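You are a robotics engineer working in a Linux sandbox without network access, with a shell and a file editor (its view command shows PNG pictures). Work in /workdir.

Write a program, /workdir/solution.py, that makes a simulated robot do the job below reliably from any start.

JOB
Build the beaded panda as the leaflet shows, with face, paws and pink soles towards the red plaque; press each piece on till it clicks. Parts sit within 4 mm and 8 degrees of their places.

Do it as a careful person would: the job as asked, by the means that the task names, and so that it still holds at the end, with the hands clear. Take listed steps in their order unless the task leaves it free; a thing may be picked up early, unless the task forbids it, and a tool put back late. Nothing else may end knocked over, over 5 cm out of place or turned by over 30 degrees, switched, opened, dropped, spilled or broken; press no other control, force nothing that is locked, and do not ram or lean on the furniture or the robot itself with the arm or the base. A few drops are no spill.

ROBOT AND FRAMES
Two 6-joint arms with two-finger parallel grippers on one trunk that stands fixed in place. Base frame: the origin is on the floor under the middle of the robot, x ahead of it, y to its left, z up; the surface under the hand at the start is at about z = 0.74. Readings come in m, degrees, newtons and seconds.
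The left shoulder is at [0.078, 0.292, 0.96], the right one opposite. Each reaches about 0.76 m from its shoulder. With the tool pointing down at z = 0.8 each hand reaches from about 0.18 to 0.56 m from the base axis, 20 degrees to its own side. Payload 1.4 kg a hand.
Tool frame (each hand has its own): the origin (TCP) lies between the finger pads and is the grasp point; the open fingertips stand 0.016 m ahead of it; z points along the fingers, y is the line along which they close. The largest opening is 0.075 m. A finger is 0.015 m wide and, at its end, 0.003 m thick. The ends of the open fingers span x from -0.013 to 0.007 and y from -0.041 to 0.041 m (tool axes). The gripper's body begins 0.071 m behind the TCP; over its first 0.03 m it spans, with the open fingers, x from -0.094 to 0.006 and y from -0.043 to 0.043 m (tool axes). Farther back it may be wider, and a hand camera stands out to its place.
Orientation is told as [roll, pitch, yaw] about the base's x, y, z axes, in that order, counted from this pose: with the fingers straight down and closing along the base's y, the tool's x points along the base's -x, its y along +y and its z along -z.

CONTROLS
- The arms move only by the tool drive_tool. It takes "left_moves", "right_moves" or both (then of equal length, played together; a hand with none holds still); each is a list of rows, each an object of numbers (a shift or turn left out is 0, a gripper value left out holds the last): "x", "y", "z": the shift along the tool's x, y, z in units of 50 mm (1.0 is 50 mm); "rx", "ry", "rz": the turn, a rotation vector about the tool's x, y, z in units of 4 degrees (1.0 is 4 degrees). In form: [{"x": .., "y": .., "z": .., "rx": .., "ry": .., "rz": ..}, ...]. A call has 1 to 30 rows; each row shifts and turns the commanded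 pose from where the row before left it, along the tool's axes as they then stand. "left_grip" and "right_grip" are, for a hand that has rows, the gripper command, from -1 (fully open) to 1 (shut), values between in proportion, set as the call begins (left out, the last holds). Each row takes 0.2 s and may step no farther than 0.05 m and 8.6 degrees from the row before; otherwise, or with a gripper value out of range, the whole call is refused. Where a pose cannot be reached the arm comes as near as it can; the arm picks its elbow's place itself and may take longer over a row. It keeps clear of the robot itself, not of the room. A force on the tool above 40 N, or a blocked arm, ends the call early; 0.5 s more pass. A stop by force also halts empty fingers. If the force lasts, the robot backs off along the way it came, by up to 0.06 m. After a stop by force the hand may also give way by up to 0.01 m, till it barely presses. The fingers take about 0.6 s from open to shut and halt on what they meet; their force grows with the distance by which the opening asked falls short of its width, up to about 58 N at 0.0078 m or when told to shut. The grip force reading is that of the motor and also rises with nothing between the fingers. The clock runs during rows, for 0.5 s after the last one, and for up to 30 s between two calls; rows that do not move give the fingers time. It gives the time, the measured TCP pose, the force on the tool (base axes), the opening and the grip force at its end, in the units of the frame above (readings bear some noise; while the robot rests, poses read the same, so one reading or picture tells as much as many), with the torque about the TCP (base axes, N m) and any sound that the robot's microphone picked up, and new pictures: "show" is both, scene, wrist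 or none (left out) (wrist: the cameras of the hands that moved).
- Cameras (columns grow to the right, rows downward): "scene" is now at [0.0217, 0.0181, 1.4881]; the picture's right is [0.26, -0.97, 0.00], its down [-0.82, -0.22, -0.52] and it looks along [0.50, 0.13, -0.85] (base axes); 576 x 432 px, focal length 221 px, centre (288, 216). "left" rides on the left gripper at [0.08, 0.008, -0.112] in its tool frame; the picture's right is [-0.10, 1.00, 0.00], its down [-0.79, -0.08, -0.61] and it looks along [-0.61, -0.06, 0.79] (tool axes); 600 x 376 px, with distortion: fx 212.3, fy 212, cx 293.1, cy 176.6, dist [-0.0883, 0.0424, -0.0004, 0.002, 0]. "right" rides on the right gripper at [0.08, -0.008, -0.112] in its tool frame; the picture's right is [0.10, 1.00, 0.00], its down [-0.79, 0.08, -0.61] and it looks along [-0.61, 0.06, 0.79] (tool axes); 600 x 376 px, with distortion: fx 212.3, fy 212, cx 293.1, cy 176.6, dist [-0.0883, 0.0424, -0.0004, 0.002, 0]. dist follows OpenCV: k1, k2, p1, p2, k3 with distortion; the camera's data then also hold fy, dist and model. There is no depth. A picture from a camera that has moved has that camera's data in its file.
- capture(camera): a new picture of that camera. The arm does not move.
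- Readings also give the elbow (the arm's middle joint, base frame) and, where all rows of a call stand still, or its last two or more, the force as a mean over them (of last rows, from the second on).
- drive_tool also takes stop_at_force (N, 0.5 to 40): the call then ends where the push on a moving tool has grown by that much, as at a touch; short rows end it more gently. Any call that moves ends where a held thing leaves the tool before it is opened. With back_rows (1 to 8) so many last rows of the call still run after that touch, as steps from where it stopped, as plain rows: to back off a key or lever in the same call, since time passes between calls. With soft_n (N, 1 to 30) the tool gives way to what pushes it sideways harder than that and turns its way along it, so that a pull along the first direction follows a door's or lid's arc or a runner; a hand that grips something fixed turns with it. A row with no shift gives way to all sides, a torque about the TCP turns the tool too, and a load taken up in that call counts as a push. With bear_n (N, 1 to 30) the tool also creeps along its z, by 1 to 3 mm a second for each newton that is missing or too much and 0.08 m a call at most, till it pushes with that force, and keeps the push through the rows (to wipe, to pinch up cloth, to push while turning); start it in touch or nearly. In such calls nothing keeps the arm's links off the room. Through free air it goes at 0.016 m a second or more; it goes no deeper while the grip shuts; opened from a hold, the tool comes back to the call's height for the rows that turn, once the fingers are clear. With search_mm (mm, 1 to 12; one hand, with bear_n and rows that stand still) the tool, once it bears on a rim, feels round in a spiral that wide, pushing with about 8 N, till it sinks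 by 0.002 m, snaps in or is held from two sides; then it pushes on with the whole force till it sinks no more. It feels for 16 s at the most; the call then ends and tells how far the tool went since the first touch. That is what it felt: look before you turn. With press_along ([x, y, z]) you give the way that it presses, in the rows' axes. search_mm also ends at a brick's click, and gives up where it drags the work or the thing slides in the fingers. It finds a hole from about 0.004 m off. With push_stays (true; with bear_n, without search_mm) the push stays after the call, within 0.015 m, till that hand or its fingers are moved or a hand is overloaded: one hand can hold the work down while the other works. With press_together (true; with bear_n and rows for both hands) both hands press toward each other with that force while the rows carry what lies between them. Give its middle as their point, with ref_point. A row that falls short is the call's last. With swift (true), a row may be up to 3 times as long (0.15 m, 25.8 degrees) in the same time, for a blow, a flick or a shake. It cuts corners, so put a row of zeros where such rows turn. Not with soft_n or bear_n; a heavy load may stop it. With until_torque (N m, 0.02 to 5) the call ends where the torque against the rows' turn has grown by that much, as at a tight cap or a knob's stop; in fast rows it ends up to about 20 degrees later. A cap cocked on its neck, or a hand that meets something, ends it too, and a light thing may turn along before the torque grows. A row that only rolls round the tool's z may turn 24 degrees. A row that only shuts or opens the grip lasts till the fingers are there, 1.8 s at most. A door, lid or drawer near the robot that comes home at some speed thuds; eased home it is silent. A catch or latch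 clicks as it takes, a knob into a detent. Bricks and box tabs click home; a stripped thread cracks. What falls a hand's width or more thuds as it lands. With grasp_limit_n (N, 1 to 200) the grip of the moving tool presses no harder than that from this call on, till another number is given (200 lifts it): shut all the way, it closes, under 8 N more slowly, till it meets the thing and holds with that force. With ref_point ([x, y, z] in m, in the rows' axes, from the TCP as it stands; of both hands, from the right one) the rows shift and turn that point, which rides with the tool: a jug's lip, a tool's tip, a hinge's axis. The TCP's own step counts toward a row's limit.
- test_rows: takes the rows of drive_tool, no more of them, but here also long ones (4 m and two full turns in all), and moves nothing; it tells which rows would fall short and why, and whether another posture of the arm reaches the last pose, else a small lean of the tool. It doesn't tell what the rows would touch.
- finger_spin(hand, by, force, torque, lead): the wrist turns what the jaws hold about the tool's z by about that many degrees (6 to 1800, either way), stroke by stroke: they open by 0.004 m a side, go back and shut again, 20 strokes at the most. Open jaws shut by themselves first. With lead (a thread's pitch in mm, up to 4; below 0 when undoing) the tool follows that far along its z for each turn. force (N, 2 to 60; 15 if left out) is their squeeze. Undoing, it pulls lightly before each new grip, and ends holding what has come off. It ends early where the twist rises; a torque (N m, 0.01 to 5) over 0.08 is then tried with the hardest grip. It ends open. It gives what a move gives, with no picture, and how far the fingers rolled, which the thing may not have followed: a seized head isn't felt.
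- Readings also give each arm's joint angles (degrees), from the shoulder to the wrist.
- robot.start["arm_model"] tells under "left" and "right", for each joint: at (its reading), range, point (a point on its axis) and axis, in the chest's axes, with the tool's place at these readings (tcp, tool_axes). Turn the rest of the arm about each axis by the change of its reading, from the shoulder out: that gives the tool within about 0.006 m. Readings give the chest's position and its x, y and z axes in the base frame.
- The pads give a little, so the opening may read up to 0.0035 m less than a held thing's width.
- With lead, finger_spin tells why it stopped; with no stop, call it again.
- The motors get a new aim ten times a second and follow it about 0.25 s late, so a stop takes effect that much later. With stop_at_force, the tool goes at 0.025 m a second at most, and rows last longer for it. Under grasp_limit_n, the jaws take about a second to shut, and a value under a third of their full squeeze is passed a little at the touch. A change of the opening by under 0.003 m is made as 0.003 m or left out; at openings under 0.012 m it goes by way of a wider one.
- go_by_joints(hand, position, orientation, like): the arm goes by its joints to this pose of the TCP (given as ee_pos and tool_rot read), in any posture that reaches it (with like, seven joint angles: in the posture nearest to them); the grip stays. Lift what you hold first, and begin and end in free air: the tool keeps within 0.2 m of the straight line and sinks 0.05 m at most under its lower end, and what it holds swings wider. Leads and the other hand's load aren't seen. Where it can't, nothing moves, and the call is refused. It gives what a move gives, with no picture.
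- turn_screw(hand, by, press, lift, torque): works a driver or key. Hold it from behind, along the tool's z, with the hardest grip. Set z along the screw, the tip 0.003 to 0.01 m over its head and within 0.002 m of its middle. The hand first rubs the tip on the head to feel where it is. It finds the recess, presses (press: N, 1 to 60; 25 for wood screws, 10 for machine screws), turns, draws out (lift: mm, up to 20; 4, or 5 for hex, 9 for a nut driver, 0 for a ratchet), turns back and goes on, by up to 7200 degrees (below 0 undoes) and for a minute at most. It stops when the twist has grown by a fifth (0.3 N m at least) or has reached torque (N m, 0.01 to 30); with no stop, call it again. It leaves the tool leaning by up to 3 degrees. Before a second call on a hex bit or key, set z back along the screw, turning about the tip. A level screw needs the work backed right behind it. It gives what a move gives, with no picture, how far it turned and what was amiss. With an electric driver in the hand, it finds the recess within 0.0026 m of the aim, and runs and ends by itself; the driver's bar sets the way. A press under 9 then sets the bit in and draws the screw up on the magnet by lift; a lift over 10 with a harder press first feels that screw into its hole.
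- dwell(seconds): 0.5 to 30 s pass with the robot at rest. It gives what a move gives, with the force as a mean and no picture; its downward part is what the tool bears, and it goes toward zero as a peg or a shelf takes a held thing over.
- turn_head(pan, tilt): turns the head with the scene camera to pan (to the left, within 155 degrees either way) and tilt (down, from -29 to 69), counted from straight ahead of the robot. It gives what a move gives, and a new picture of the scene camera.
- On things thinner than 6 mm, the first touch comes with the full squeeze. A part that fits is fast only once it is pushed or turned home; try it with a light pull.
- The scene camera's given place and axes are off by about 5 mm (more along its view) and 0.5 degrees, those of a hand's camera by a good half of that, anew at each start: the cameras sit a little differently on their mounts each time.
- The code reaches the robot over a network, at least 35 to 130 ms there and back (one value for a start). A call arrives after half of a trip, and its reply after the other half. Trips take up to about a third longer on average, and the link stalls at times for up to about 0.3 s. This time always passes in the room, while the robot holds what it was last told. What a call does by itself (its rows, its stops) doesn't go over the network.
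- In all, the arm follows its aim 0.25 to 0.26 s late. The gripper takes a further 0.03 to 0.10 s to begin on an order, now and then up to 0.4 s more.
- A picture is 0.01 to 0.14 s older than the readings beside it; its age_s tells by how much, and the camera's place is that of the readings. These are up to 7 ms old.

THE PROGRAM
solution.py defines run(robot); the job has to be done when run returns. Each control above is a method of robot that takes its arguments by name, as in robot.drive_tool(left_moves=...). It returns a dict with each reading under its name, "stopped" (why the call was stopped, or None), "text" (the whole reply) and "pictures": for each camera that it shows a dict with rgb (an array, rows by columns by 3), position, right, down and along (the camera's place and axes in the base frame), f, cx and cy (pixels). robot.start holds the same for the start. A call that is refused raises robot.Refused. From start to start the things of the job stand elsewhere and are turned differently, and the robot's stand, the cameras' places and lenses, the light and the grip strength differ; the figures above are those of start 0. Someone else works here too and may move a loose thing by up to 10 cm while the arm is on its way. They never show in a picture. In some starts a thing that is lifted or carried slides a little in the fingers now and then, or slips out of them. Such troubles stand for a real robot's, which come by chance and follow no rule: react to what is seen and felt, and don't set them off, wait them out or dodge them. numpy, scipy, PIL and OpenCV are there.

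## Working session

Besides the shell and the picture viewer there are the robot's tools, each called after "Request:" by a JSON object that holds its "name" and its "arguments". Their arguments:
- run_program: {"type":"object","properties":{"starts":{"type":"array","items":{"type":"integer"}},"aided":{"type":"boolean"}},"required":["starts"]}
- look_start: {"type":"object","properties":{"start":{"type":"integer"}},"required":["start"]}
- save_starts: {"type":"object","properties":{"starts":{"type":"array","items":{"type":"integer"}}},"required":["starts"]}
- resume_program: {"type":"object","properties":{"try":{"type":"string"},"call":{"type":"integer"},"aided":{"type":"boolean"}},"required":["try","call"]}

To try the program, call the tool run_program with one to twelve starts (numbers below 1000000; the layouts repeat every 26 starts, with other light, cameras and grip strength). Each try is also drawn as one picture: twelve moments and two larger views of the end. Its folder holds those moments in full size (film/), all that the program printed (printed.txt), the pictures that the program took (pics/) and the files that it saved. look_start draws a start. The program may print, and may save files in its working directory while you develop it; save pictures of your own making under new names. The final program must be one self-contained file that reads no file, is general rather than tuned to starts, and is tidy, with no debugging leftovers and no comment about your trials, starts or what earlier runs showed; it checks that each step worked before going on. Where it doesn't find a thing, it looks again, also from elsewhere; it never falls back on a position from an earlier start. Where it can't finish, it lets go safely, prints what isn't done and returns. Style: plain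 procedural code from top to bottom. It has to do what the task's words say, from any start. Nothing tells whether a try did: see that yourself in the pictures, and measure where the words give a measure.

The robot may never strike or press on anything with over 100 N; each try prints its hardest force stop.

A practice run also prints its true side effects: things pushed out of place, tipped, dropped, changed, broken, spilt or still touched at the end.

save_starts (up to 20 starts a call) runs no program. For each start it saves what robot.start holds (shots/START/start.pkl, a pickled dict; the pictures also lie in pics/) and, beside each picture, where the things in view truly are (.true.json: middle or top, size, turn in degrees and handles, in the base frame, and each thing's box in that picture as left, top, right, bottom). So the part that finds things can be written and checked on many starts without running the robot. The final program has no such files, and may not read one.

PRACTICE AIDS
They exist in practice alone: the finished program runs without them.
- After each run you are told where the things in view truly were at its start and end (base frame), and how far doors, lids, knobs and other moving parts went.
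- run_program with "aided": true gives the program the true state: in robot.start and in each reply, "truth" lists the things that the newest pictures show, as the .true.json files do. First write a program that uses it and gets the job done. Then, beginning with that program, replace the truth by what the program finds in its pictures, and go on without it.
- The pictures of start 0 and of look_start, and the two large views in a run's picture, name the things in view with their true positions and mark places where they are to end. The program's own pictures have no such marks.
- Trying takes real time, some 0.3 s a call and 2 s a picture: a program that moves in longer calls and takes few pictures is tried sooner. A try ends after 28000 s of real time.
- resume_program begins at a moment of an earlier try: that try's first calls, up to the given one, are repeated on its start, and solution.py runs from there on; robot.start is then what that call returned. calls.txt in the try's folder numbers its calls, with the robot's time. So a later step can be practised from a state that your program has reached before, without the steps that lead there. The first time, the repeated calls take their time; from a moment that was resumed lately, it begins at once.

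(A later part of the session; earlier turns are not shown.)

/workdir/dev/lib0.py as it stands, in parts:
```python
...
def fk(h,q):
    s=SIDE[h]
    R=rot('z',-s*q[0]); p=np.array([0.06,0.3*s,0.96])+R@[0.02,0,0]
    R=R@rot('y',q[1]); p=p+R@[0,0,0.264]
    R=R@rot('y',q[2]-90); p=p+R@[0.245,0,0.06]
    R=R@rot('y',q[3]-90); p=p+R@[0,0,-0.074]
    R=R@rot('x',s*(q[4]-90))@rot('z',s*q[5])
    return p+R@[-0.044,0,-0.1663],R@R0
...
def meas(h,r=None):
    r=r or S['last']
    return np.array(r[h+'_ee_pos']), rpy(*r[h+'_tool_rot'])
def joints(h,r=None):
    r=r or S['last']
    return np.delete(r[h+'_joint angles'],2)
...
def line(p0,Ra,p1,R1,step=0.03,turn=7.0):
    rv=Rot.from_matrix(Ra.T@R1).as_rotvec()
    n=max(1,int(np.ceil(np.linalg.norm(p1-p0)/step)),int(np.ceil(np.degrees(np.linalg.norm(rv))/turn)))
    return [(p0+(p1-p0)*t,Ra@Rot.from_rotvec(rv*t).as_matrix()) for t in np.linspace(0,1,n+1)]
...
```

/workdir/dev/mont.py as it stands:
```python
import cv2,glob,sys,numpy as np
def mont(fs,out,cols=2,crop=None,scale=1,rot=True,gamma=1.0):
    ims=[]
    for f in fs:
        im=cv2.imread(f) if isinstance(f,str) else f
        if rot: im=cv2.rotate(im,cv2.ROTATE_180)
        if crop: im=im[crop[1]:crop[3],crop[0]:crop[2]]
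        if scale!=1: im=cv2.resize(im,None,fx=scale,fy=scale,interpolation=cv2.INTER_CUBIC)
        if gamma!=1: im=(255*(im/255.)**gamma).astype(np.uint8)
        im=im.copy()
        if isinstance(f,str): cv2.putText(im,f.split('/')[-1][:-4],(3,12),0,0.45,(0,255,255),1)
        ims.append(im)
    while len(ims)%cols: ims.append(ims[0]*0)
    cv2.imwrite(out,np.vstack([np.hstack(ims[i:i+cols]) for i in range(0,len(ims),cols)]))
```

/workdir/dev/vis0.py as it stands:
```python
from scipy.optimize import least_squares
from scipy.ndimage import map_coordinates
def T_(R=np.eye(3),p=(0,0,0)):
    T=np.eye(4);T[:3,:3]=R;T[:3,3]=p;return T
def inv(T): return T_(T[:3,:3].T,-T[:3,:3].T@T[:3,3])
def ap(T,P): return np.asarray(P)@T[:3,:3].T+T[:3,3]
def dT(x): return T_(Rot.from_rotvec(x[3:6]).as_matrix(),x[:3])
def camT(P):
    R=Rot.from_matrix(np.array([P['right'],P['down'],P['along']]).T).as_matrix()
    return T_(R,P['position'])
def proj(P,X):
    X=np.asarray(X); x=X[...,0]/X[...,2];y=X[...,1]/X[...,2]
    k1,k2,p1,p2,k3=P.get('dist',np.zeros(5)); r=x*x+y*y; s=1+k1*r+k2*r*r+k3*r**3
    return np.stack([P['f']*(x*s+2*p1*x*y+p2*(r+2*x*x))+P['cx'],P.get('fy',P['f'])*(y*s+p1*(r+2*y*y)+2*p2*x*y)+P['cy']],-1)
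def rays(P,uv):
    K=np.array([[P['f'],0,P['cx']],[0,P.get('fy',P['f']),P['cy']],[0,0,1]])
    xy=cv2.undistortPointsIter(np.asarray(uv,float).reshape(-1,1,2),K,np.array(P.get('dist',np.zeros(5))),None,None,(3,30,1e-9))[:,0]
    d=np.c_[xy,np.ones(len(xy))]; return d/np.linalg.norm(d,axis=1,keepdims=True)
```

View /tmp/m.png

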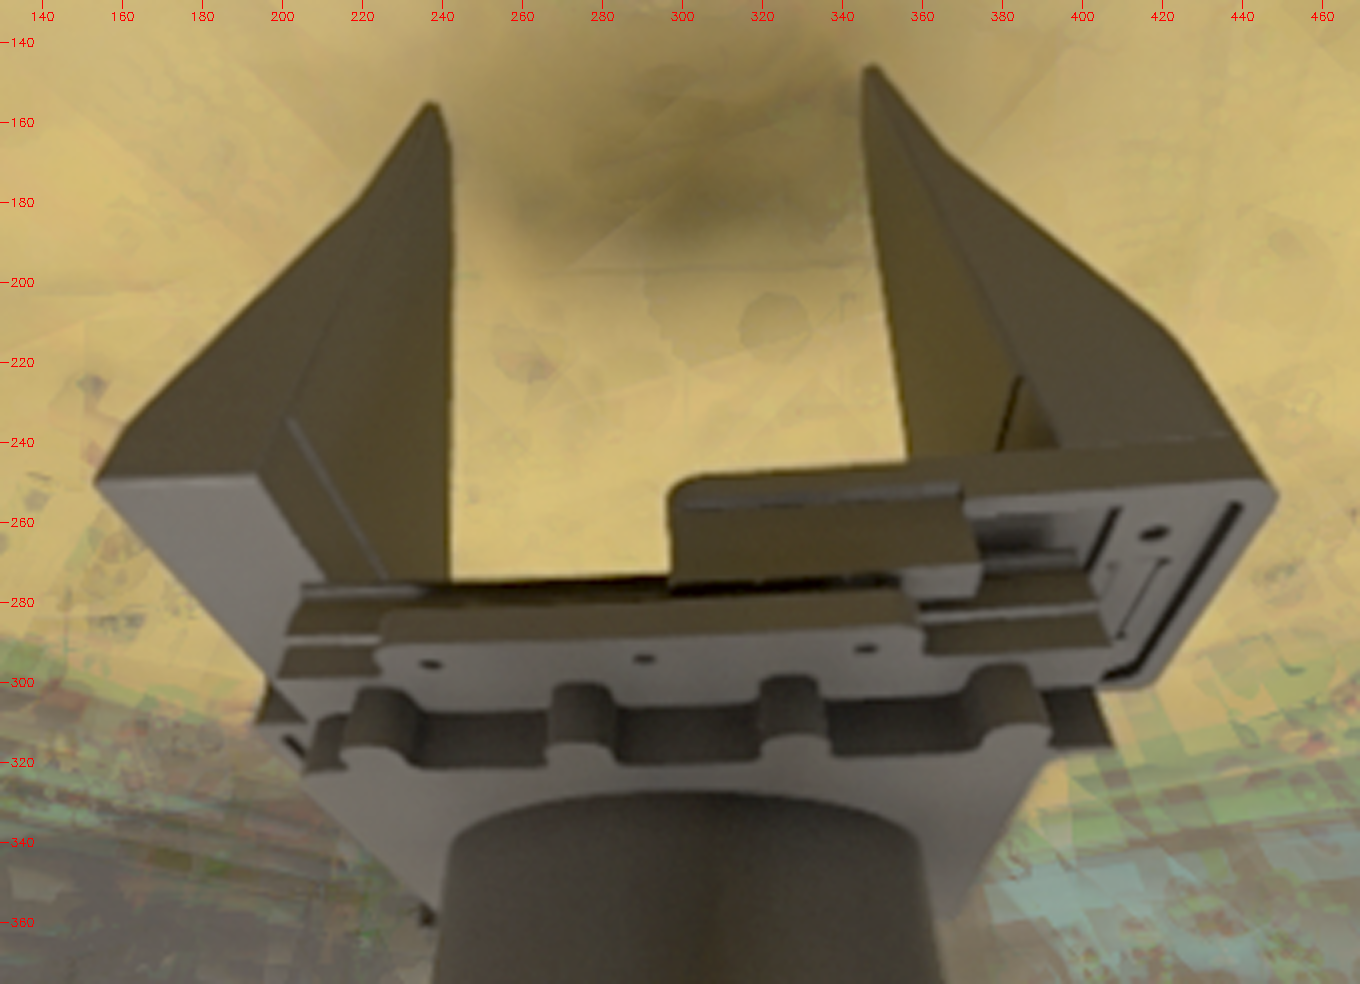

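View /tmp/m2.png

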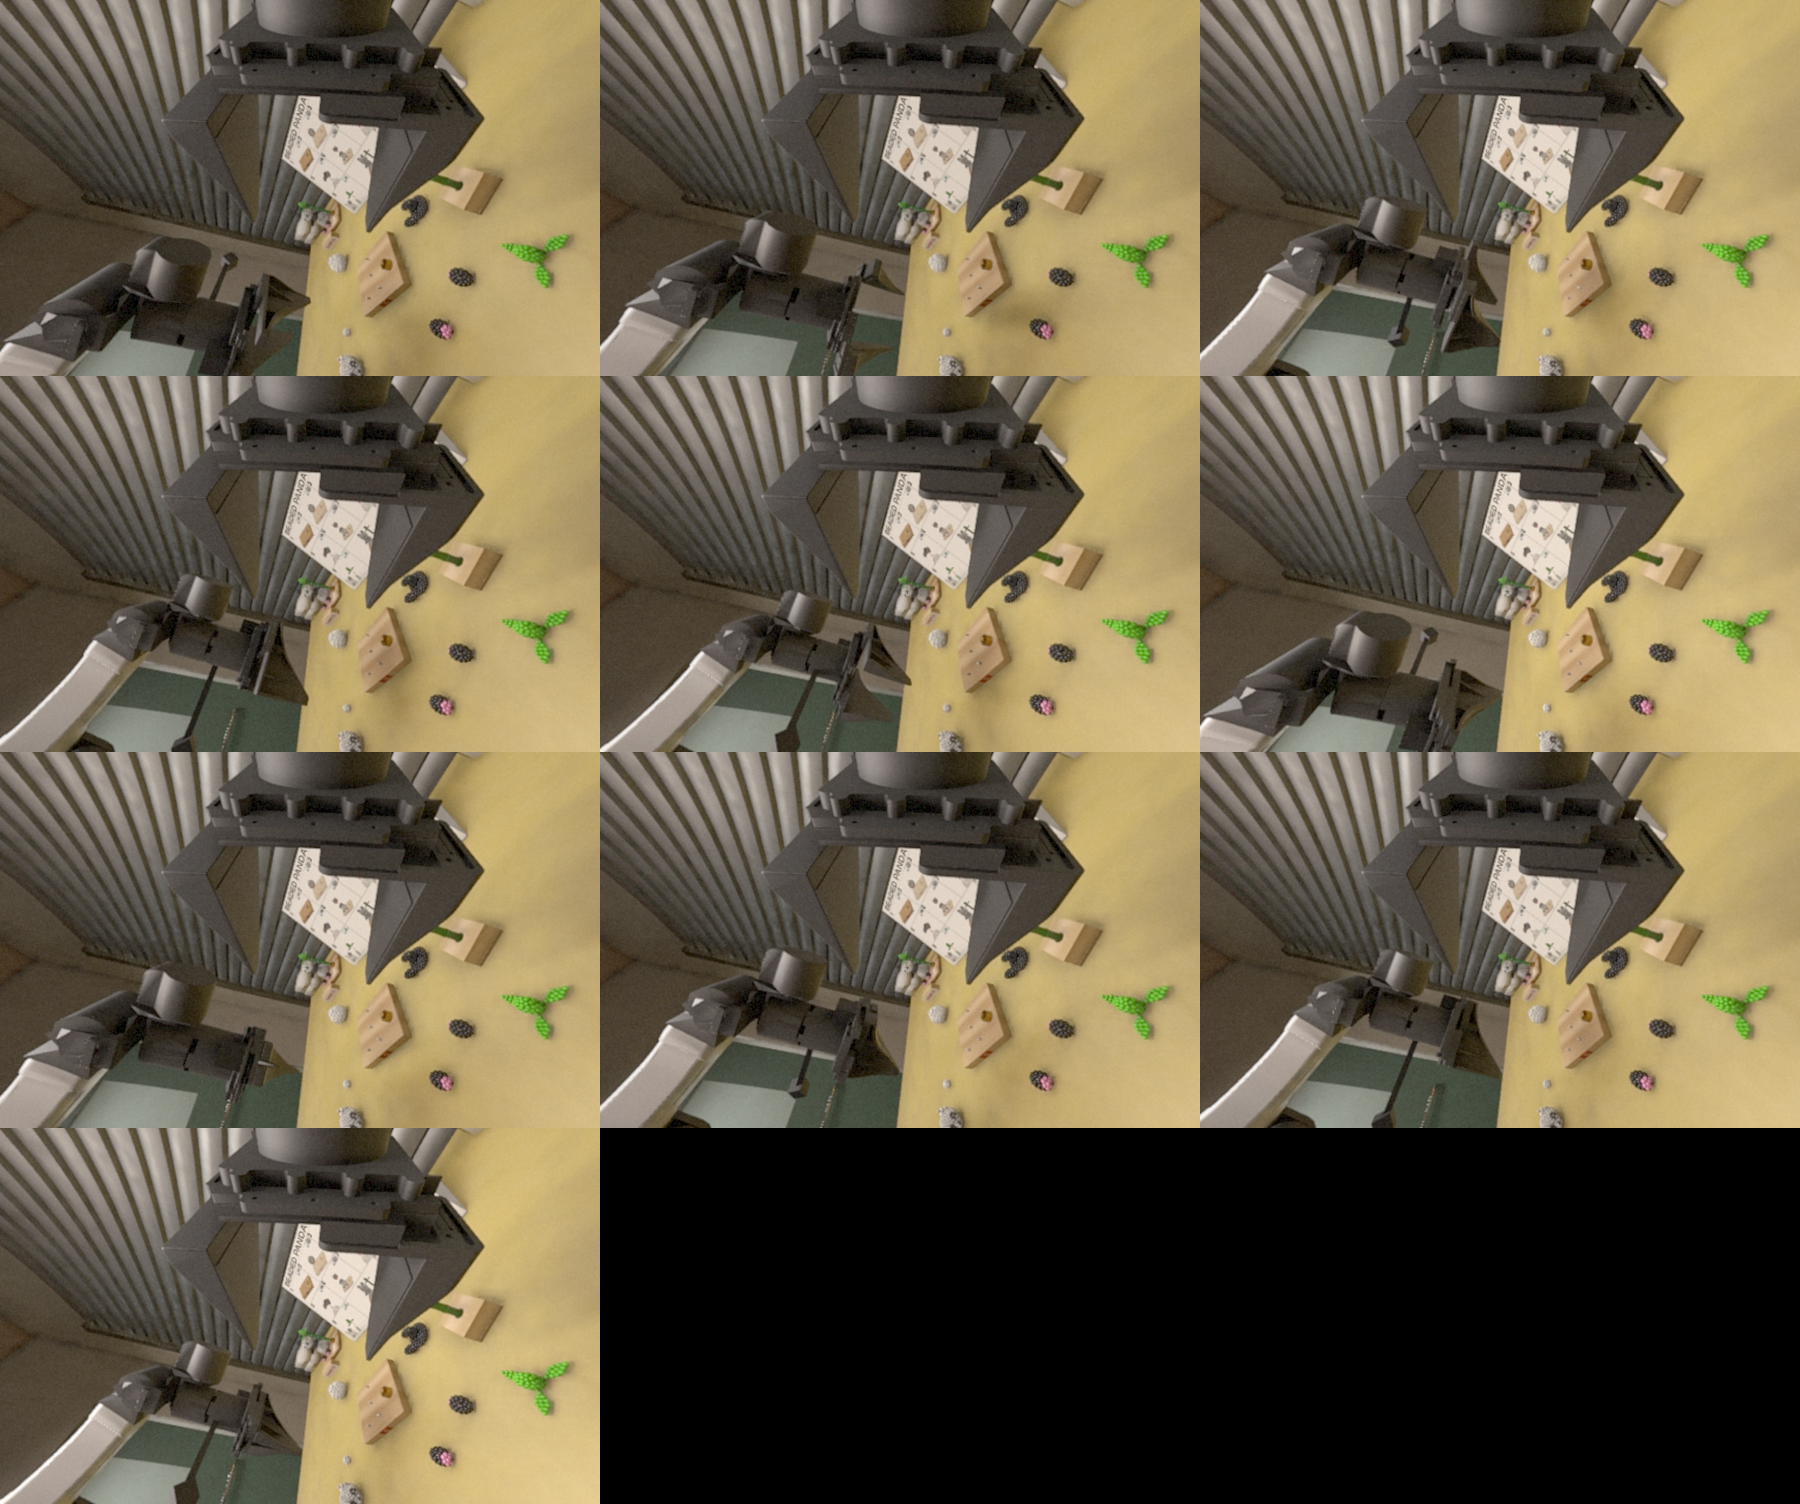

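```bash
cd /workdir; cat > /tmp/a.py <<'E'
exec(open('dev/lib0.py').read()); exec(open('dev/vis0.py').read())
np.set_printoptions(precision=5,suppress=True)
for h in ('left','right'):
    M=[]
    for s in range(26):
        r=pickle.load(open(f'shots/{s}/start.pkl','rb'))
        p,R=meas(h,r); C=inv(T_(R,p))@camT(r['pictures'][h]); M.append(np.r_[C[:3,3],Rot.from_matrix(C[:3,:3]).as_rotvec()])
    M=np.array(M); print(h,M.mean(0),M.std(0)); print(Rot.from_rotvec(M.mean(0)[3:]).as_matrix().T)
print(r['pictures']['left']['position'],r['pictures']['left']['along'],r['left_ee_pos'],r['left_tool_rot'],r['left_joint angles'])
L=pickle.load(open('runs/009_start3/log.pkl','rb'))
for h in ('left','right'):
    M=[];A=[]
    for t,c,r,l in L:
        if c==h and t=='pl':
            p,R=meas(h,l); C=inv(T_(R,p))@camT(r['pictures'][h]); M.append(np.r_[C[:3,3],Rot.from_matrix(C[:3,:3]).as_rotvec()])
            pp,RR=fk(h,joints(h,l)); C=inv(T_(RR,pp))@camT(r['pictures'][h]); A.append(np.r_[C[:3,3],Rot.from_matrix(C[:3,:3]).as_rotvec()])
    M=np.array(M);A=np.array(A); print(h,M.mean(0),M.std(0)); print(h,A.mean(0),A.std(0))
print([ (s,pickle.load(open(f'shots/{s}/start.pkl','rb'))['chest position'],np.round(pickle.load(open(f'shots/{s}/start.pkl','rb'))['pictures']['scene']['position'],3)) for s in range(0,26,3)])
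P=L[0][2]['pictures'][L[0][1]]
L=pickle.load(open('runs/006_start1/log.pkl','rb'))
t,c,r,l=[x for x in L if x[1]=='left'][0]
P=r['pictures']['left']; p,R=meas('left',l); C=inv(T_(R,p))@camT(P)
def bp(uv,ax,val):
    d=rays(P,[uv])[0]@C[:3,:3].T; return (C[:3,3]+d*(val-C[ax,3])/d[ax])*1e3
np.set_printoptions(precision=1)
for n,uv in [('tipL',(238,155)),('backL1',(242,165)),('backL2',(242.5,200)),('backL3',(242,275)),('frontL',(214,210)),('frontL2',(193,248))]: print(n,bp(uv,1,-0.0375))
for n,uv in [('tipR',(346,146)),('backR1',(345,160)),('backR2',(348,200)),('backR3',(356,244)),('frontR',(362,174)),('frontR2',(394,240))]: print(n,bp(uv,1,0.0375))
for x in (0.006,0,-0.01):
  for n,uv in [('kneeL',(220,179)),('outL',(162,236)),('outL2',(153,250)),('kneeR',(366,168)),('outR',(422,213)),('outR2',(449,253))]: print(x,n,bp(uv,0,x))
E
python3 /tmp/a.py
```

```text
left [ 0.07989  0.00793 -0.11173 -0.49677 -0.54735  1.6016 ] [0.00086 0.00073 0.00017 0.00104 0.00118 0.00107]
[[-0.09741  0.99524 -0.00026]
 [-0.78692 -0.07718 -0.61221]
 [-0.60932 -0.05943  0.79069]]
right [ 0.08013 -0.00796 -0.11097 -0.53382 -0.48362  1.4156 ] [0.00044 0.0006  0.00023 0.001   0.00096 0.00087]
[[ 0.09741  0.99524 -0.00035]
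 [-0.78699  0.07681 -0.61217]
 [-0.60923  0.05991  0.79073]]
[0.1757 0.4754 1.0722] [ 0.6107 -0.0479 -0.7904] [0.257, 0.4697, 0.9605] [0.8, -0.1, 0.1] [-34.9, 4.7, 0.0, 104.1, 70.7, 90.6, -34.8]
left [ 0.08034  0.00723 -0.11184 -0.4965  -0.54894  1.60104] [0.00061 0.00034 0.00024 0.00201 0.00115 0.00081]
left [ 0.08029  0.00727 -0.1118  -0.4963  -0.54901  1.60107] [0.00064 0.00034 0.00031 0.0022  0.00104 0.00118]
right [ 0.07976 -0.00769 -0.11091 -0.53128 -0.48321  1.41474] [0.00045 0.00042 0.00018 0.00109 0.00125 0.00113]
right [ 0.07972 -0.00766 -0.11088 -0.53144 -0.4832   1.41464] [0.00047 0.00042 0.00026 0.00116 0.00145 0.00145]
[(0, [-0.0, -0.0002, 0.9601], array([0.022, 0.018, 1.488])), (3, [0.0001, -0.0001, 0.9599], array([0.019, 0.005, 1.483])), (6, [0.0001, -0.0001, 0.96], array([0.016, 0.021, 1.483])), (9, [-0.0, -0.0, 0.96], array([0.02 , 0.01 , 1.484])), (12, [0.0, 0.0001, 0.96], array([0.024, 0.01 , 1.489])), (15, [-0.0, 0.0002, 0.9601], array([0.028, 0.   , 1.492])), (18, [-0.0001, -0.0001, 0.9599], array([0.011, 0.027, 1.482])), (21, [0.0, 0.0, 0.9599], array([0.025, 0.003, 1.489])), (24, [0.0001, -0.0001, 0.96], array([0.022, 0.002, 1.486]))]
tipL [ 10.4 -37.5   8.2]
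backL1 [  1.  -37.5  10.2]
backL2 [-14.9 -37.5  -8.4]
backL3 [-41.7 -37.5 -47. ]
frontL [ 12.5 -37.5 -43.4]
frontL2 [ 16.3 -37.5 -66.4]
tipR [-1.2 37.5 27.7]
backR1 [-14.2  37.5  28.5]
backR2 [-39.5  37.5   9.5]
backR3 [-51.2  37.5 -23. ]
frontR [  5.7  37.5 -16.3]
frontR2 [  9.7  37.5 -63.3]
0.006 kneeL [  6.  -45.9 -10.9]
0.006 outL [  6.  -62.9 -52.1]
0.006 outL2 [  6.  -63.4 -59.6]
0.006 kneeR [  6.   41.  -11.4]
0.006 outR [  6.   56.2 -48. ]
0.006 outR2 [  6.   56.8 -68.1]
0 kneeL [  0.  -50.1  -2.8]
0 outL [  0.  -68.6 -47.3]
0 outL2 [  0.  -69.1 -55.4]
0 kneeR [ 0.  43.9 -3.3]
0 outR [  0.   60.2 -42.9]
0 outR2 [  0.   60.9 -64.6]
-0.01 kneeL [-10.  -57.2  10.8]
-0.01 outL [-10.  -78.  -39.3]
-0.01 outL2 [-10.  -78.5 -48.4]
-0.01 kneeR [-10.   48.5  10.2]
-0.01 outR [-10.   67.  -34.4]
-0.01 outR2 [-10.   67.7 -58.8]
```

```bash
cd /workdir; cat > /tmp/a.py <<'E'
exec(open('dev/lib0.py').read()); exec(open('dev/vis0.py').read())
import sys; sys.path.insert(0,'dev')
from mont import mont
ims=[]
for s in range(2,26,2):
    r=pickle.load(open(f'shots/{s}/start.pkl','rb')); P=r['pictures']['scene']
    xs=np.arange(0.9,0.1,-0.002); ys=np.arange(0.65,-0.45,-0.002)
    X=np.stack([*np.meshgrid(xs,ys,indexing='ij'),np.full((len(xs),len(ys)),0.745)],-1)
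    uv=proj(P,ap(inv(camT(P)),X)).astype(np.float32)
    im=cv2.remap(P['rgb'],uv[...,0],uv[...,1],cv2.INTER_CUBIC)[...,::-1].copy()
    cv2.putText(im,f"{s} f={P['f']:.0f} {r['head pan, tilt']}",(3,12),0,0.45,(0,255,255),1); ims.append(im)
mont(ims,'/tmp/m.png',cols=3,rot=False)
E
python3 /tmp/a.py
```

```text
(no output)
```

View /tmp/m.png

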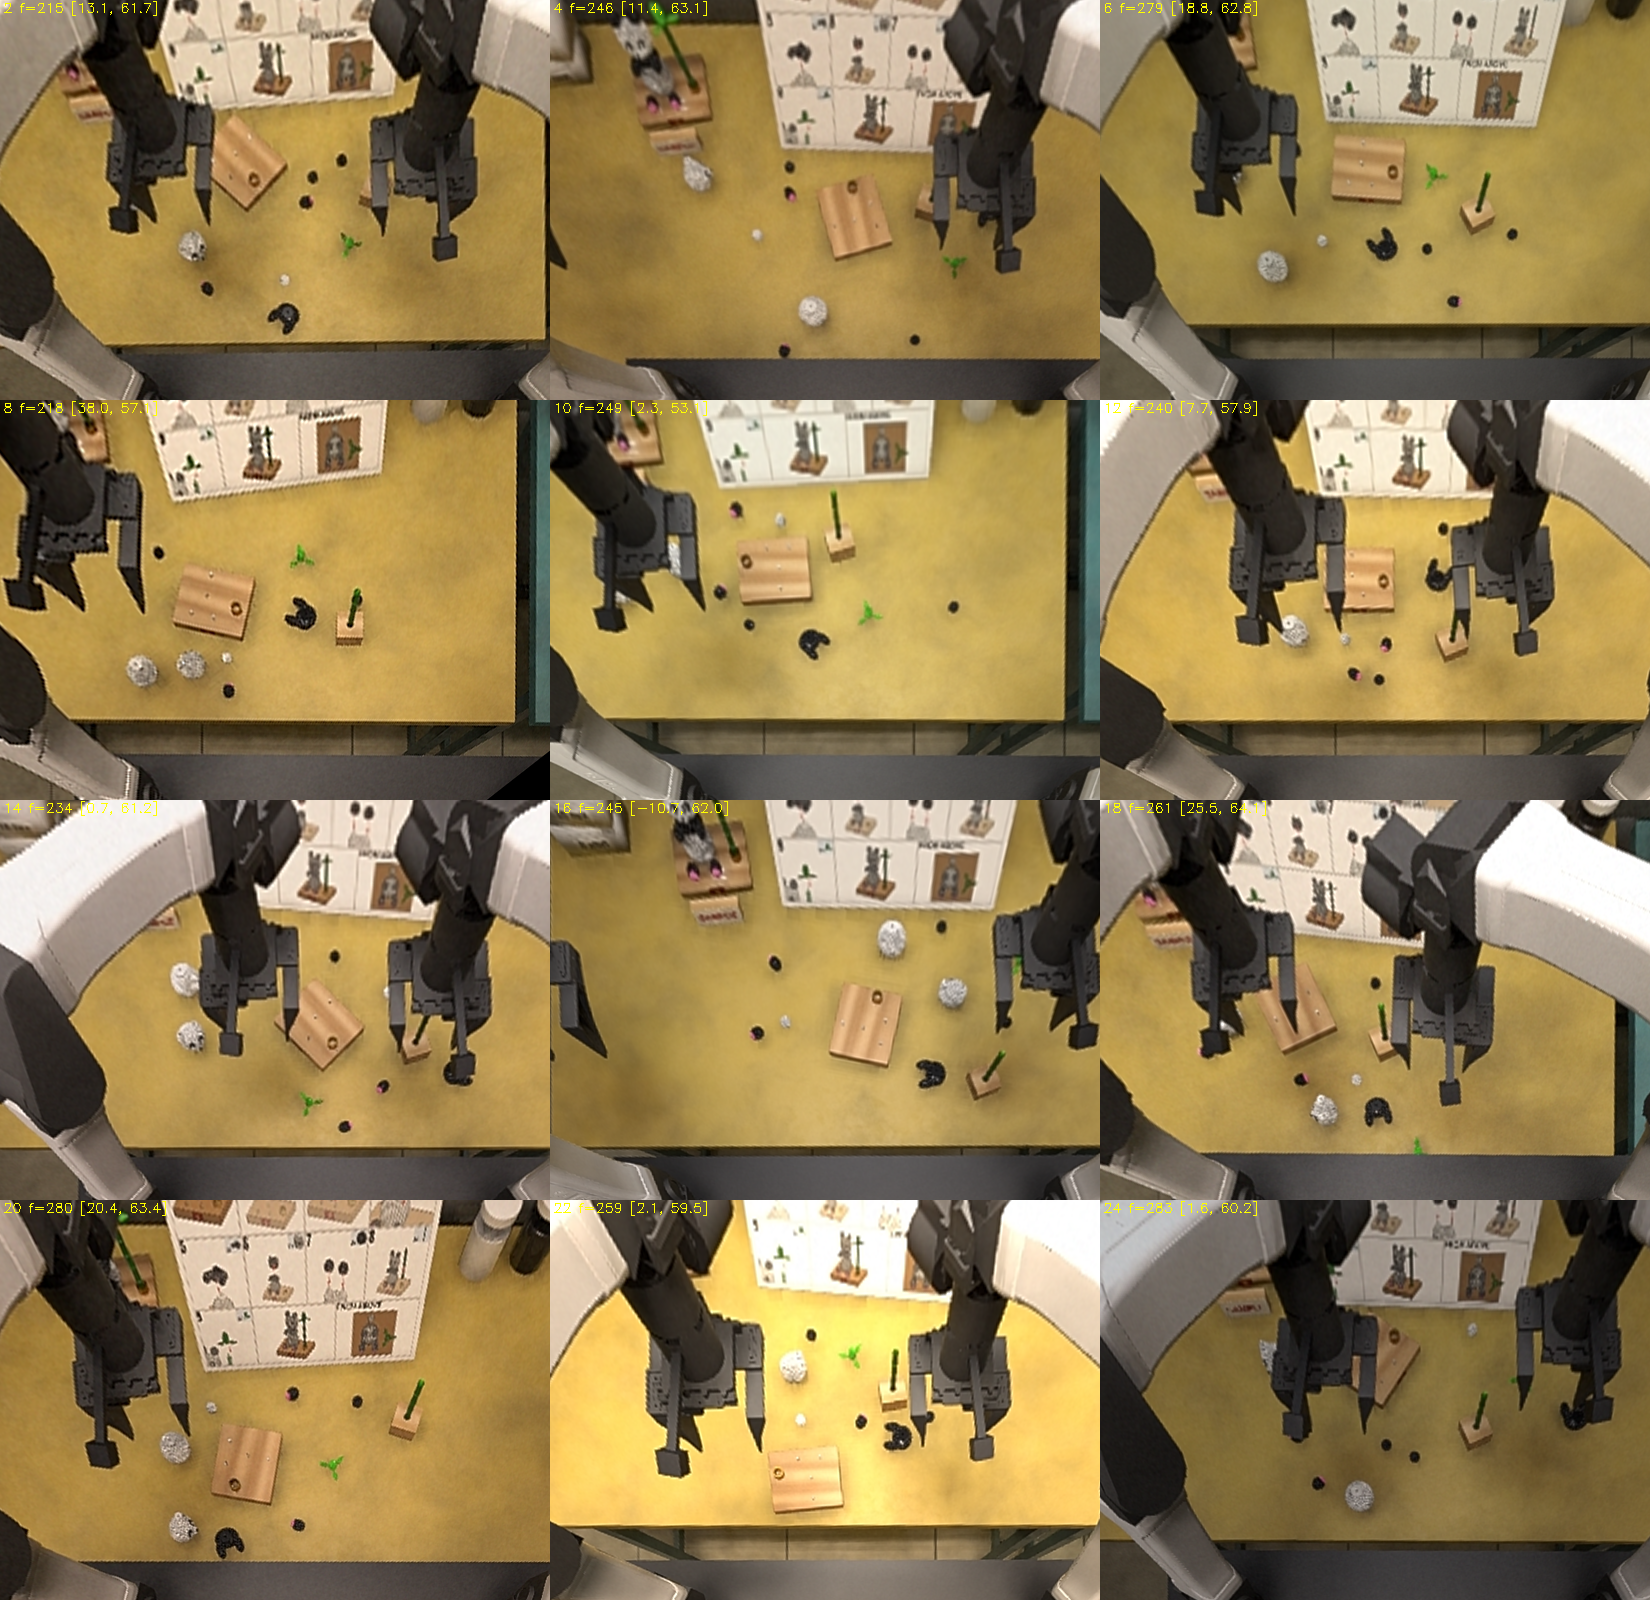

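```bash
cd /workdir; cat > /tmp/a.py <<'E'
exec(open('dev/lib0.py').read()); exec(open('dev/vis0.py').read())
import json
np.set_printoptions(precision=2,suppress=True)
def feats(rgb):
    l=np.log(cv2.GaussianBlur(rgb.astype(np.float32),(0,0),0.6)+8)
    return np.dstack([l[...,0]-l[...,1],l[...,1]-l[...,2],l[...,1]])
res={}
for s in range(26):
    r=pickle.load(open(f'shots/{s}/start.pkl','rb'))
    for c in ('scene','left','right'):
        F=feats(r['pictures'][c]['rgb'])
        m=(F[...,1]>0.55)&(F[...,0]>0.0)&(F[...,0]<0.4)&(F[...,2]>4)
        t=np.median(F[m],0); res.setdefault('table',[]).append(t)
        for th in json.load(open(f'shots/{s}/pics/000_{c}.true.json'))['things']:
            if 'box' not in th: continue
            l,tp,rr,b=th['box']; w=rr-l;hh=b-tp
            if min(w,hh)<(5 if c=='scene' else 10): continue
            k=0.35 if 'plinth' not in th['name'] else 0.25
            p=F[int(tp+k*hh):int(b-k*hh)+1,int(l+k*w):int(rr-k*w)+1].reshape(-1,3)
            res.setdefault(th['name'],[]).append(np.r_[np.median(p,0)-t*[1,0,1],np.median(p,0)[0],t[1]])
for k,v in res.items():
    v=np.array(v); print(k,len(v)); print(np.percentile(v,[0,5,25,50,75,95,100],axis=0).T)
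v=np.array(res['panda plinth']); print(np.corrcoef(v.T))
E
python3 /tmp/a.py 2>&1 | grep -v "^$" | head -90
```

```text
numpy/_core/fromnumeric.py:3860: RuntimeWarning: Mean of empty slice.
  return _methods._mean(a, axis=axis, dtype=dtype,
numpy/_core/_methods.py:136: RuntimeWarning: invalid value encountered in divide
  ret = um.true_divide(
table 78
[[0.08 0.15 0.17 0.19 0.2  0.23 0.27]
 [0.58 0.59 0.62 0.64 0.65 0.68 0.71]
 [4.67 4.82 4.93 4.99 5.08 5.17 5.38]]
panda plinth 78
[[ nan  nan  nan  nan  nan  nan  nan]
 [ nan  nan  nan  nan  nan  nan  nan]
 [ nan  nan  nan  nan  nan  nan  nan]
 [ nan  nan  nan  nan  nan  nan  nan]
 [0.58 0.59 0.62 0.64 0.65 0.68 0.71]]
panda body 70
[[ nan  nan  nan  nan  nan  nan  nan]
 [ nan  nan  nan  nan  nan  nan  nan]
 [ nan  nan  nan  nan  nan  nan  nan]
 [ nan  nan  nan  nan  nan  nan  nan]
 [0.58 0.59 0.62 0.64 0.65 0.68 0.71]]
panda foot 138
[[ nan  nan  nan  nan  nan  nan  nan]
 [ nan  nan  nan  nan  nan  nan  nan]
 [ nan  nan  nan  nan  nan  nan  nan]
 [ nan  nan  nan  nan  nan  nan  nan]
 [0.58 0.59 0.62 0.64 0.65 0.68 0.71]]
bamboo stalk 62
[[ nan  nan  nan  nan  nan  nan  nan]
 [ nan  nan  nan  nan  nan  nan  nan]
 [ nan  nan  nan  nan  nan  nan  nan]
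 [ nan  nan  nan  nan  nan  nan  nan]
 [0.58 0.59 0.61 0.64 0.65 0.68 0.71]]
bamboo sprig 65
[[ nan  nan  nan  nan  nan  nan  nan]
 [ nan  nan  nan  nan  nan  nan  nan]
 [ nan  nan  nan  nan  nan  nan  nan]
 [ nan  nan  nan  nan  nan  nan  nan]
 [0.58 0.59 0.62 0.64 0.65 0.68 0.69]]
stalk holder 74
[[-0.12 -0.03  0.03  0.03  0.05  0.11  0.14]
 [ 0.04  0.31  0.37  0.42  0.44  0.53  0.6 ]
 [-0.74 -0.46 -0.12 -0.02  0.06  0.12  0.14]
 [ 0.04  0.13  0.2   0.22  0.25  0.3   0.35]
 [ 0.58  0.59  0.62  0.64  0.65  0.68  0.71]]
panda shoulder yoke 74
[[ nan  nan  nan  nan  nan  nan  nan]
 [ nan  nan  nan  nan  nan  nan  nan]
 [ nan  nan  nan  nan  nan  nan  nan]
 [ nan  nan  nan  nan  nan  nan  nan]
 [0.58 0.59 0.62 0.64 0.65 0.68 0.71]]
panda head 65
[[ nan  nan  nan  nan  nan  nan  nan]
 [ nan  nan  nan  nan  nan  nan  nan]
 [ nan  nan  nan  nan  nan  nan  nan]
 [ nan  nan  nan  nan  nan  nan  nan]
 [0.58 0.59 0.61 0.64 0.65 0.68 0.69]]
panda tail 30
[[ nan  nan  nan  nan  nan  nan  nan]
 [ nan  nan  nan  nan  nan  nan  nan]
 [ nan  nan  nan  nan  nan  nan  nan]
 [ nan  nan  nan  nan  nan  nan  nan]
 [0.58 0.59 0.63 0.64 0.66 0.68 0.69]]
panda ear 97
[[ nan  nan  nan  nan  nan  nan  nan]
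 [ nan  nan  nan  nan  nan  nan  nan]
 [ nan  nan  nan  nan  nan  nan  nan]
 [ nan  nan  nan  nan  nan  nan  nan]
 [0.58 0.59 0.61 0.64 0.65 0.68 0.71]]
leaflet 12
[[-0.12 -0.12 -0.11 -0.11 -0.1  -0.07 -0.06]
 [ 0.05  0.06  0.09  0.12  0.13  0.16  0.19]
 [-1.53 -1.52 -1.28  0.29  0.37  0.41  0.43]
 [ 0.04  0.05  0.07  0.09  0.11  0.14  0.15]
 [ 0.58  0.59  0.6   0.64  0.64  0.65  0.66]]
sample sign 17
[[ nan  nan  nan  nan  nan  nan  nan]
 [ nan  nan  nan  nan  nan  nan  nan]
 [ nan  nan  nan  nan  nan  nan  nan]
 [ nan  nan  nan  nan  nan  nan  nan]
 [0.58 0.59 0.61 0.64 0.64 0.66 0.69]]
[[nan nan nan nan nan]
 [nan nan nan nan nan]
 [nan nan nan nan nan]
 [nan nan nan nan nan]
 [nan nan nan nan  1.]]
```

```bash
cd /workdir; cat > /tmp/a.py <<'E'
exec(open('dev/lib0.py').read()); exec(open('dev/vis0.py').read())
import json,sys; sys.path.insert(0,'dev')
from mont import mont
def feats(rgb):
    l=np.log(cv2.GaussianBlur(rgb.astype(np.float32),(0,0),0.7)+8)
    return np.dstack([l[...,0]-l[...,1],l[...,1]-l[...,2],l[...,1]])
ims=[]
for s,c in ((22,'left'),(22,'right'),(24,'left'),(24,'right'),(10,'left'),(4,'right')):
    r=pickle.load(open(f'shots/{s}/start.pkl','rb')); rgb=r['pictures'][c]['rgb']
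    F=feats(rgb)[:260]; sc=np.full((376,376,3),128,np.uint8)
    u=((F[...,0]+0.8)*220).astype(int).clip(0,375); v=(376-(F[...,1]+0.4)*220).astype(int).clip(0,375)
    for k in np.arange(-0.8,1.4,0.2): 
        cv2.line(sc,(int((k+0.8)*220),0),(int((k+0.8)*220),375),(150,150,150) if abs(k)>0.01 else (255,255,255)); cv2.line(sc,(0,int(376-(k+0.4)*220)),(375,int(376-(k+0.4)*220)),(150,150,150) if abs(k)>0.01 else (255,255,255))
    sc[v,u]=rgb[:260,:,::-1]
    ims.append(np.hstack([rgb[::-1,::-1,::-1],sc]))
mont(ims,'/tmp/m.png',cols=2,rot=False)
E
python3 /tmp/a.py
```

```text
(no output)
```

View /tmp/m.png

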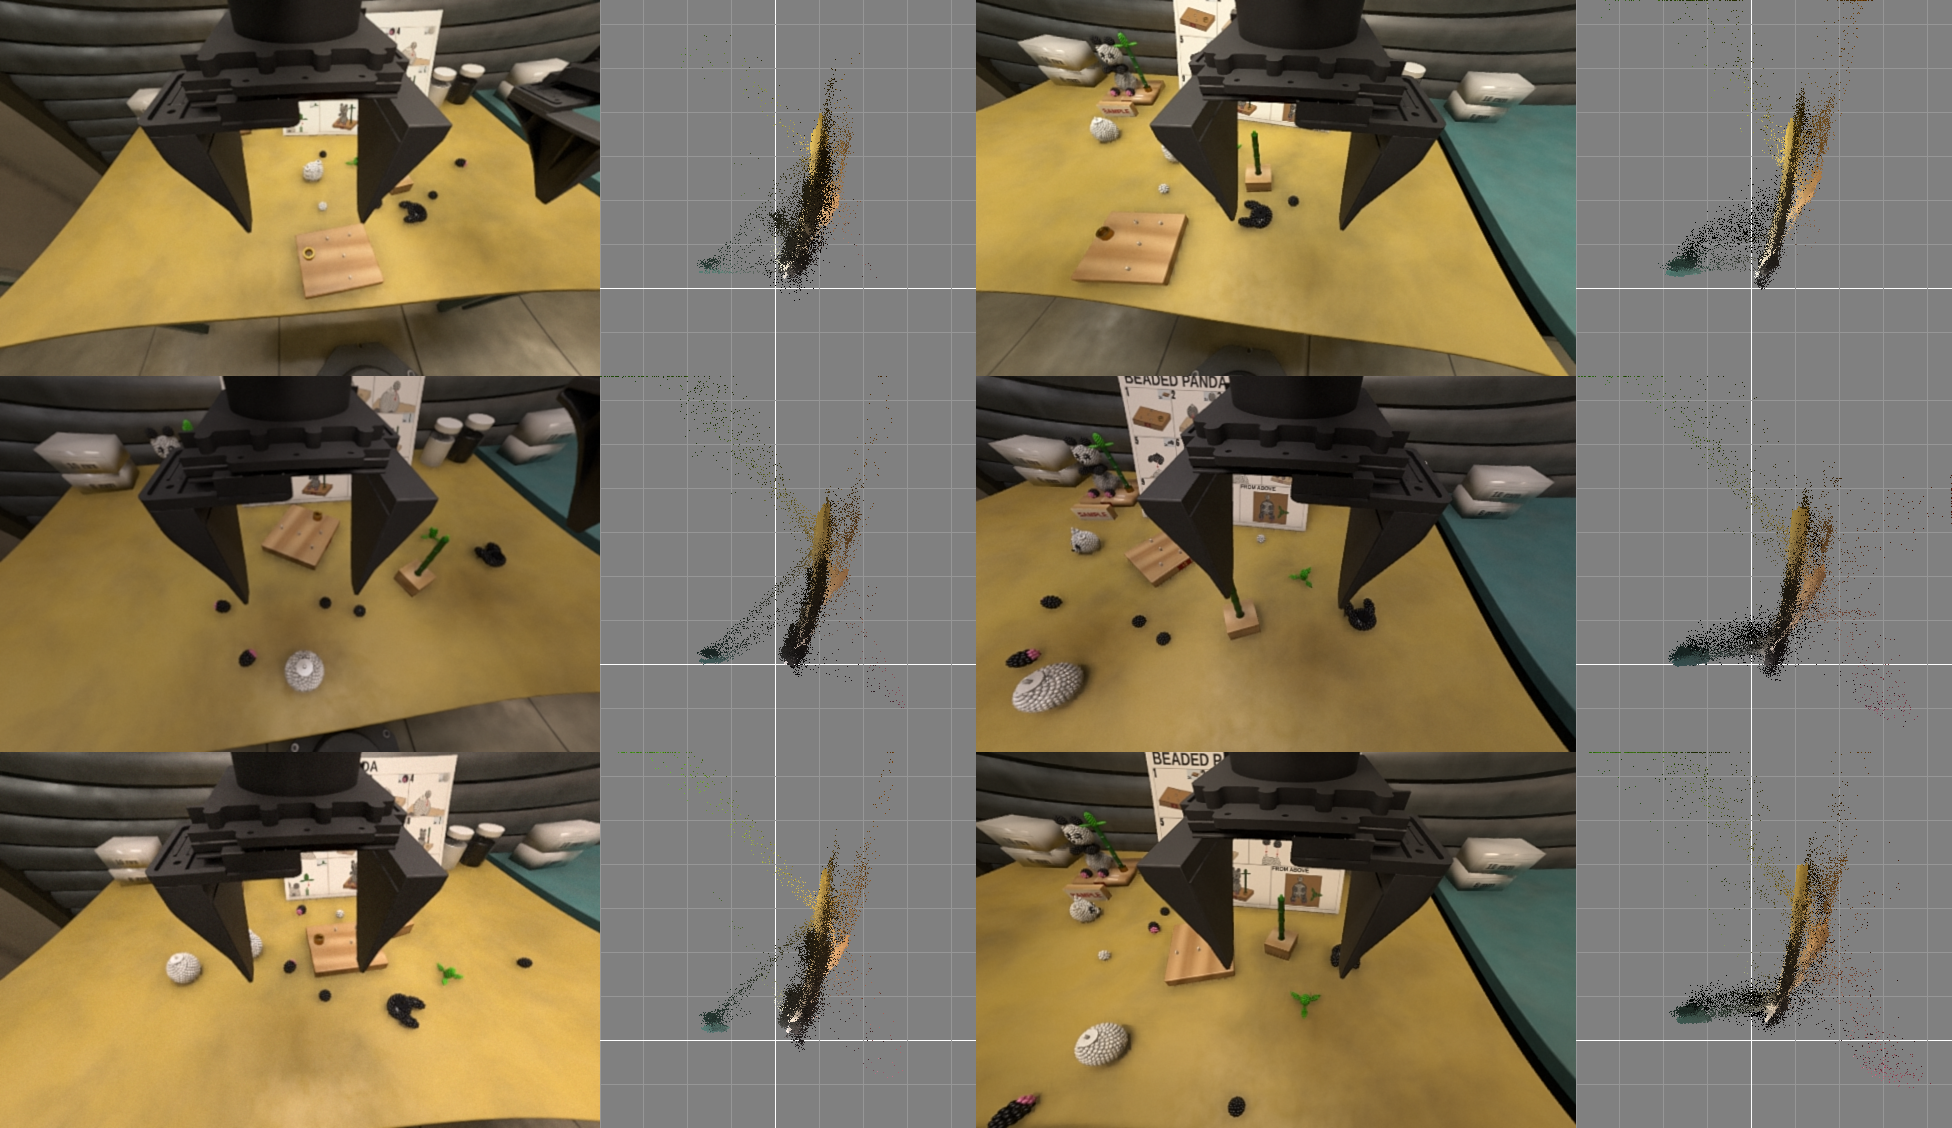

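```bash
mkdir -p /workdir/src; cd /workdir/src; cat > 10_geometry.py <<'E'
import cv2
import numpy as np
from scipy import ndimage
from scipy.spatial.transform import Rotation

MM = 0.001
DEG = np.pi / 180
TABLE = 0.74
X, Y, Z = np.eye(3)


# ---------------------------------------------------------------- frames

def frame(shift=(0, 0, 0), turn=(0, 0, 0)):
    """4 x 4 frames from shifts and rotation vectors."""
    shift, turn = np.broadcast_arrays(np.asarray(shift, float), np.asarray(turn, float))
    T = np.zeros(shift.shape[:-1] + (4, 4))
    T[..., :3, :3] = Rotation.from_rotvec(turn.reshape(-1, 3).copy()).as_matrix().reshape(shift.shape + (3,))
    T[..., :3, 3] = shift
    T[..., 3, 3] = 1
    return T


def nudge(step):
    return frame(step[:3], step[3:])


def between(A, B):
    """The shift and turn, in A's axes, that lead from frame A to frame B."""
    T = np.linalg.inv(A) @ B
    return np.r_[T[:3, 3], Rotation.from_matrix(T[:3, :3]).as_rotvec()]


def carry(T, points):
    return points @ np.swapaxes(T[..., :3, :3], -1, -2) + (T[..., None, :3, 3] if T.ndim > 2 else T[:3, 3])


def adjoint(T):
    R = T[:3, :3]
    return np.block([[R, np.cross(T[:3, 3], R.T).T], [np.zeros((3, 3)), R]])


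def standing(x, y, yaw=0.0):
    """The frame of a thing that stands upright on the table."""
    x, y, yaw = np.broadcast_arrays(x, y, yaw)
    return frame(np.stack([x, y, np.full(x.shape, TABLE)], -1), yaw[..., None] * Z)


def yaw_of(T):
    return np.arctan2(T[..., 1, 0], T[..., 0, 0])


def wrap(angle):
    return (angle + np.pi) % (2 * np.pi) - np.pi


def combos(*ranges):
    return np.stack(np.meshgrid(*ranges, indexing="ij"), -1).reshape(-1, len(ranges))


def unit(v):
    return v / np.maximum(np.linalg.norm(v, axis=-1, keepdims=True), 1e-12)


# ---------------------------------------------------------------- the arms

HANDS = ("left", "right")
SHOULDER = {"left": np.array([0.06, 0.3, 0.96]), "right": np.array([0.06, -0.3, 0.96])}
LINKS = [((0, 0, 0), Z), ((0.02, 0, 0), Y), ((0, 0, 0.264), Y), ((0.245, 0, 0.06), Y), ((0, 0, -0.074), X), ((0, 0, 0), Z)]
FLANGE = frame((-0.044, 0, -0.1663), np.pi * Y)
LOWEST = np.array([-140, -88, -88, -178, -88, -118]) * DEG
HIGHEST = np.array([140, 118, 85, -2, 88, 118]) * DEG
STIFFNESS = np.array([80, 80, 80, 10, 10, 10.0])


def forward(hand, joints):
    """The tool's frame at these joint angles, and each joint's screw axis."""
    T, screws = frame(SHOULDER[hand]), []
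    for (offset, axis), angle in zip(LINKS, joints):
        T = T @ frame(offset, axis * angle)
        way = T[:3, :3] @ axis
        screws.append(np.r_[np.cross(T[:3, 3], way), way])
    return T @ FLANGE, np.array(screws).T


def backward(hand, T):
    """Joint angles for tool frames; not a number where they are out of reach."""
    W = T @ np.linalg.inv(FLANGE)
    x, y, z = np.moveaxis(W[..., :3, 3] - SHOULDER[hand], -1, 0)
    swing = np.arctan2(y, x)
    A = frame(turn=-swing[..., None] * Z) @ W
    pitch = np.arctan2(A[..., 0, 2], A[..., 2, 2])
    out, up = np.hypot(x, y) - 0.02 + 0.074 * np.sin(pitch), z + 0.074 * np.cos(pitch)
    upper, fore, span = 0.264, np.hypot(0.245, 0.06), np.hypot(out, up)
    with np.errstate(invalid="ignore"):
        lift = np.arctan2(out, up) - np.arccos((upper ** 2 + span ** 2 - fore ** 2) / (2 * upper * span))
        elbow = np.arcsin((upper ** 2 + fore ** 2 - span ** 2) / (2 * upper * fore)) + np.arctan2(0.06, 0.245)
    return np.stack([swing, lift, elbow, pitch - lift - elbow, np.arcsin(np.clip(-A[..., 1, 2], -1, 1)),
                     np.arctan2(A[..., 1, 0], A[..., 1, 1])], -1)
E
cd /workdir; cat > /tmp/a.py <<'E'
exec(open('dev/lib0.py').read())
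fk0=fk
exec(open('src/10_geometry.py').read())
q=np.array([24.1, 4.4, 89.8, 85.9, 100.1, 24.0])
print(fk0('left',q))
qq=np.radians([-q[0],q[1],q[2]-90,q[3]-90,q[4]-90,q[5]])
T,S_=forward('left',qq); print(T, np.degrees(backward('left',T)),np.degrees(qq))
import pickle
r=pickle.load(open('shots/0/start.pkl','rb'))
for j in r['arm_model']['left']['joints'] if 'joints' in r['arm_model']['left'] else r['arm_model']['left']: print(j)
E
python3 /tmp/a.py
```

```text
(array([0.2914, 0.2091, 1.0243]), array([[-0.9975, -0.0038,  0.07  ],
       [ 0.0075,  0.987 ,  0.1608],
       [-0.0697,  0.1609, -0.9845]]))
[[-0.9975 -0.0038  0.07    0.2914]
 [ 0.0075  0.987   0.1608  0.2091]
 [-0.0697  0.1609 -0.9845  1.0243]
 [ 0.      0.      0.      1.    ]] [-24.1   4.4  -0.2  -4.1  10.1  24. ] [-24.1   4.4  -0.2  -4.1  10.1  24. ]
at
range
point
axis
slides
tcp
tool_axes
```

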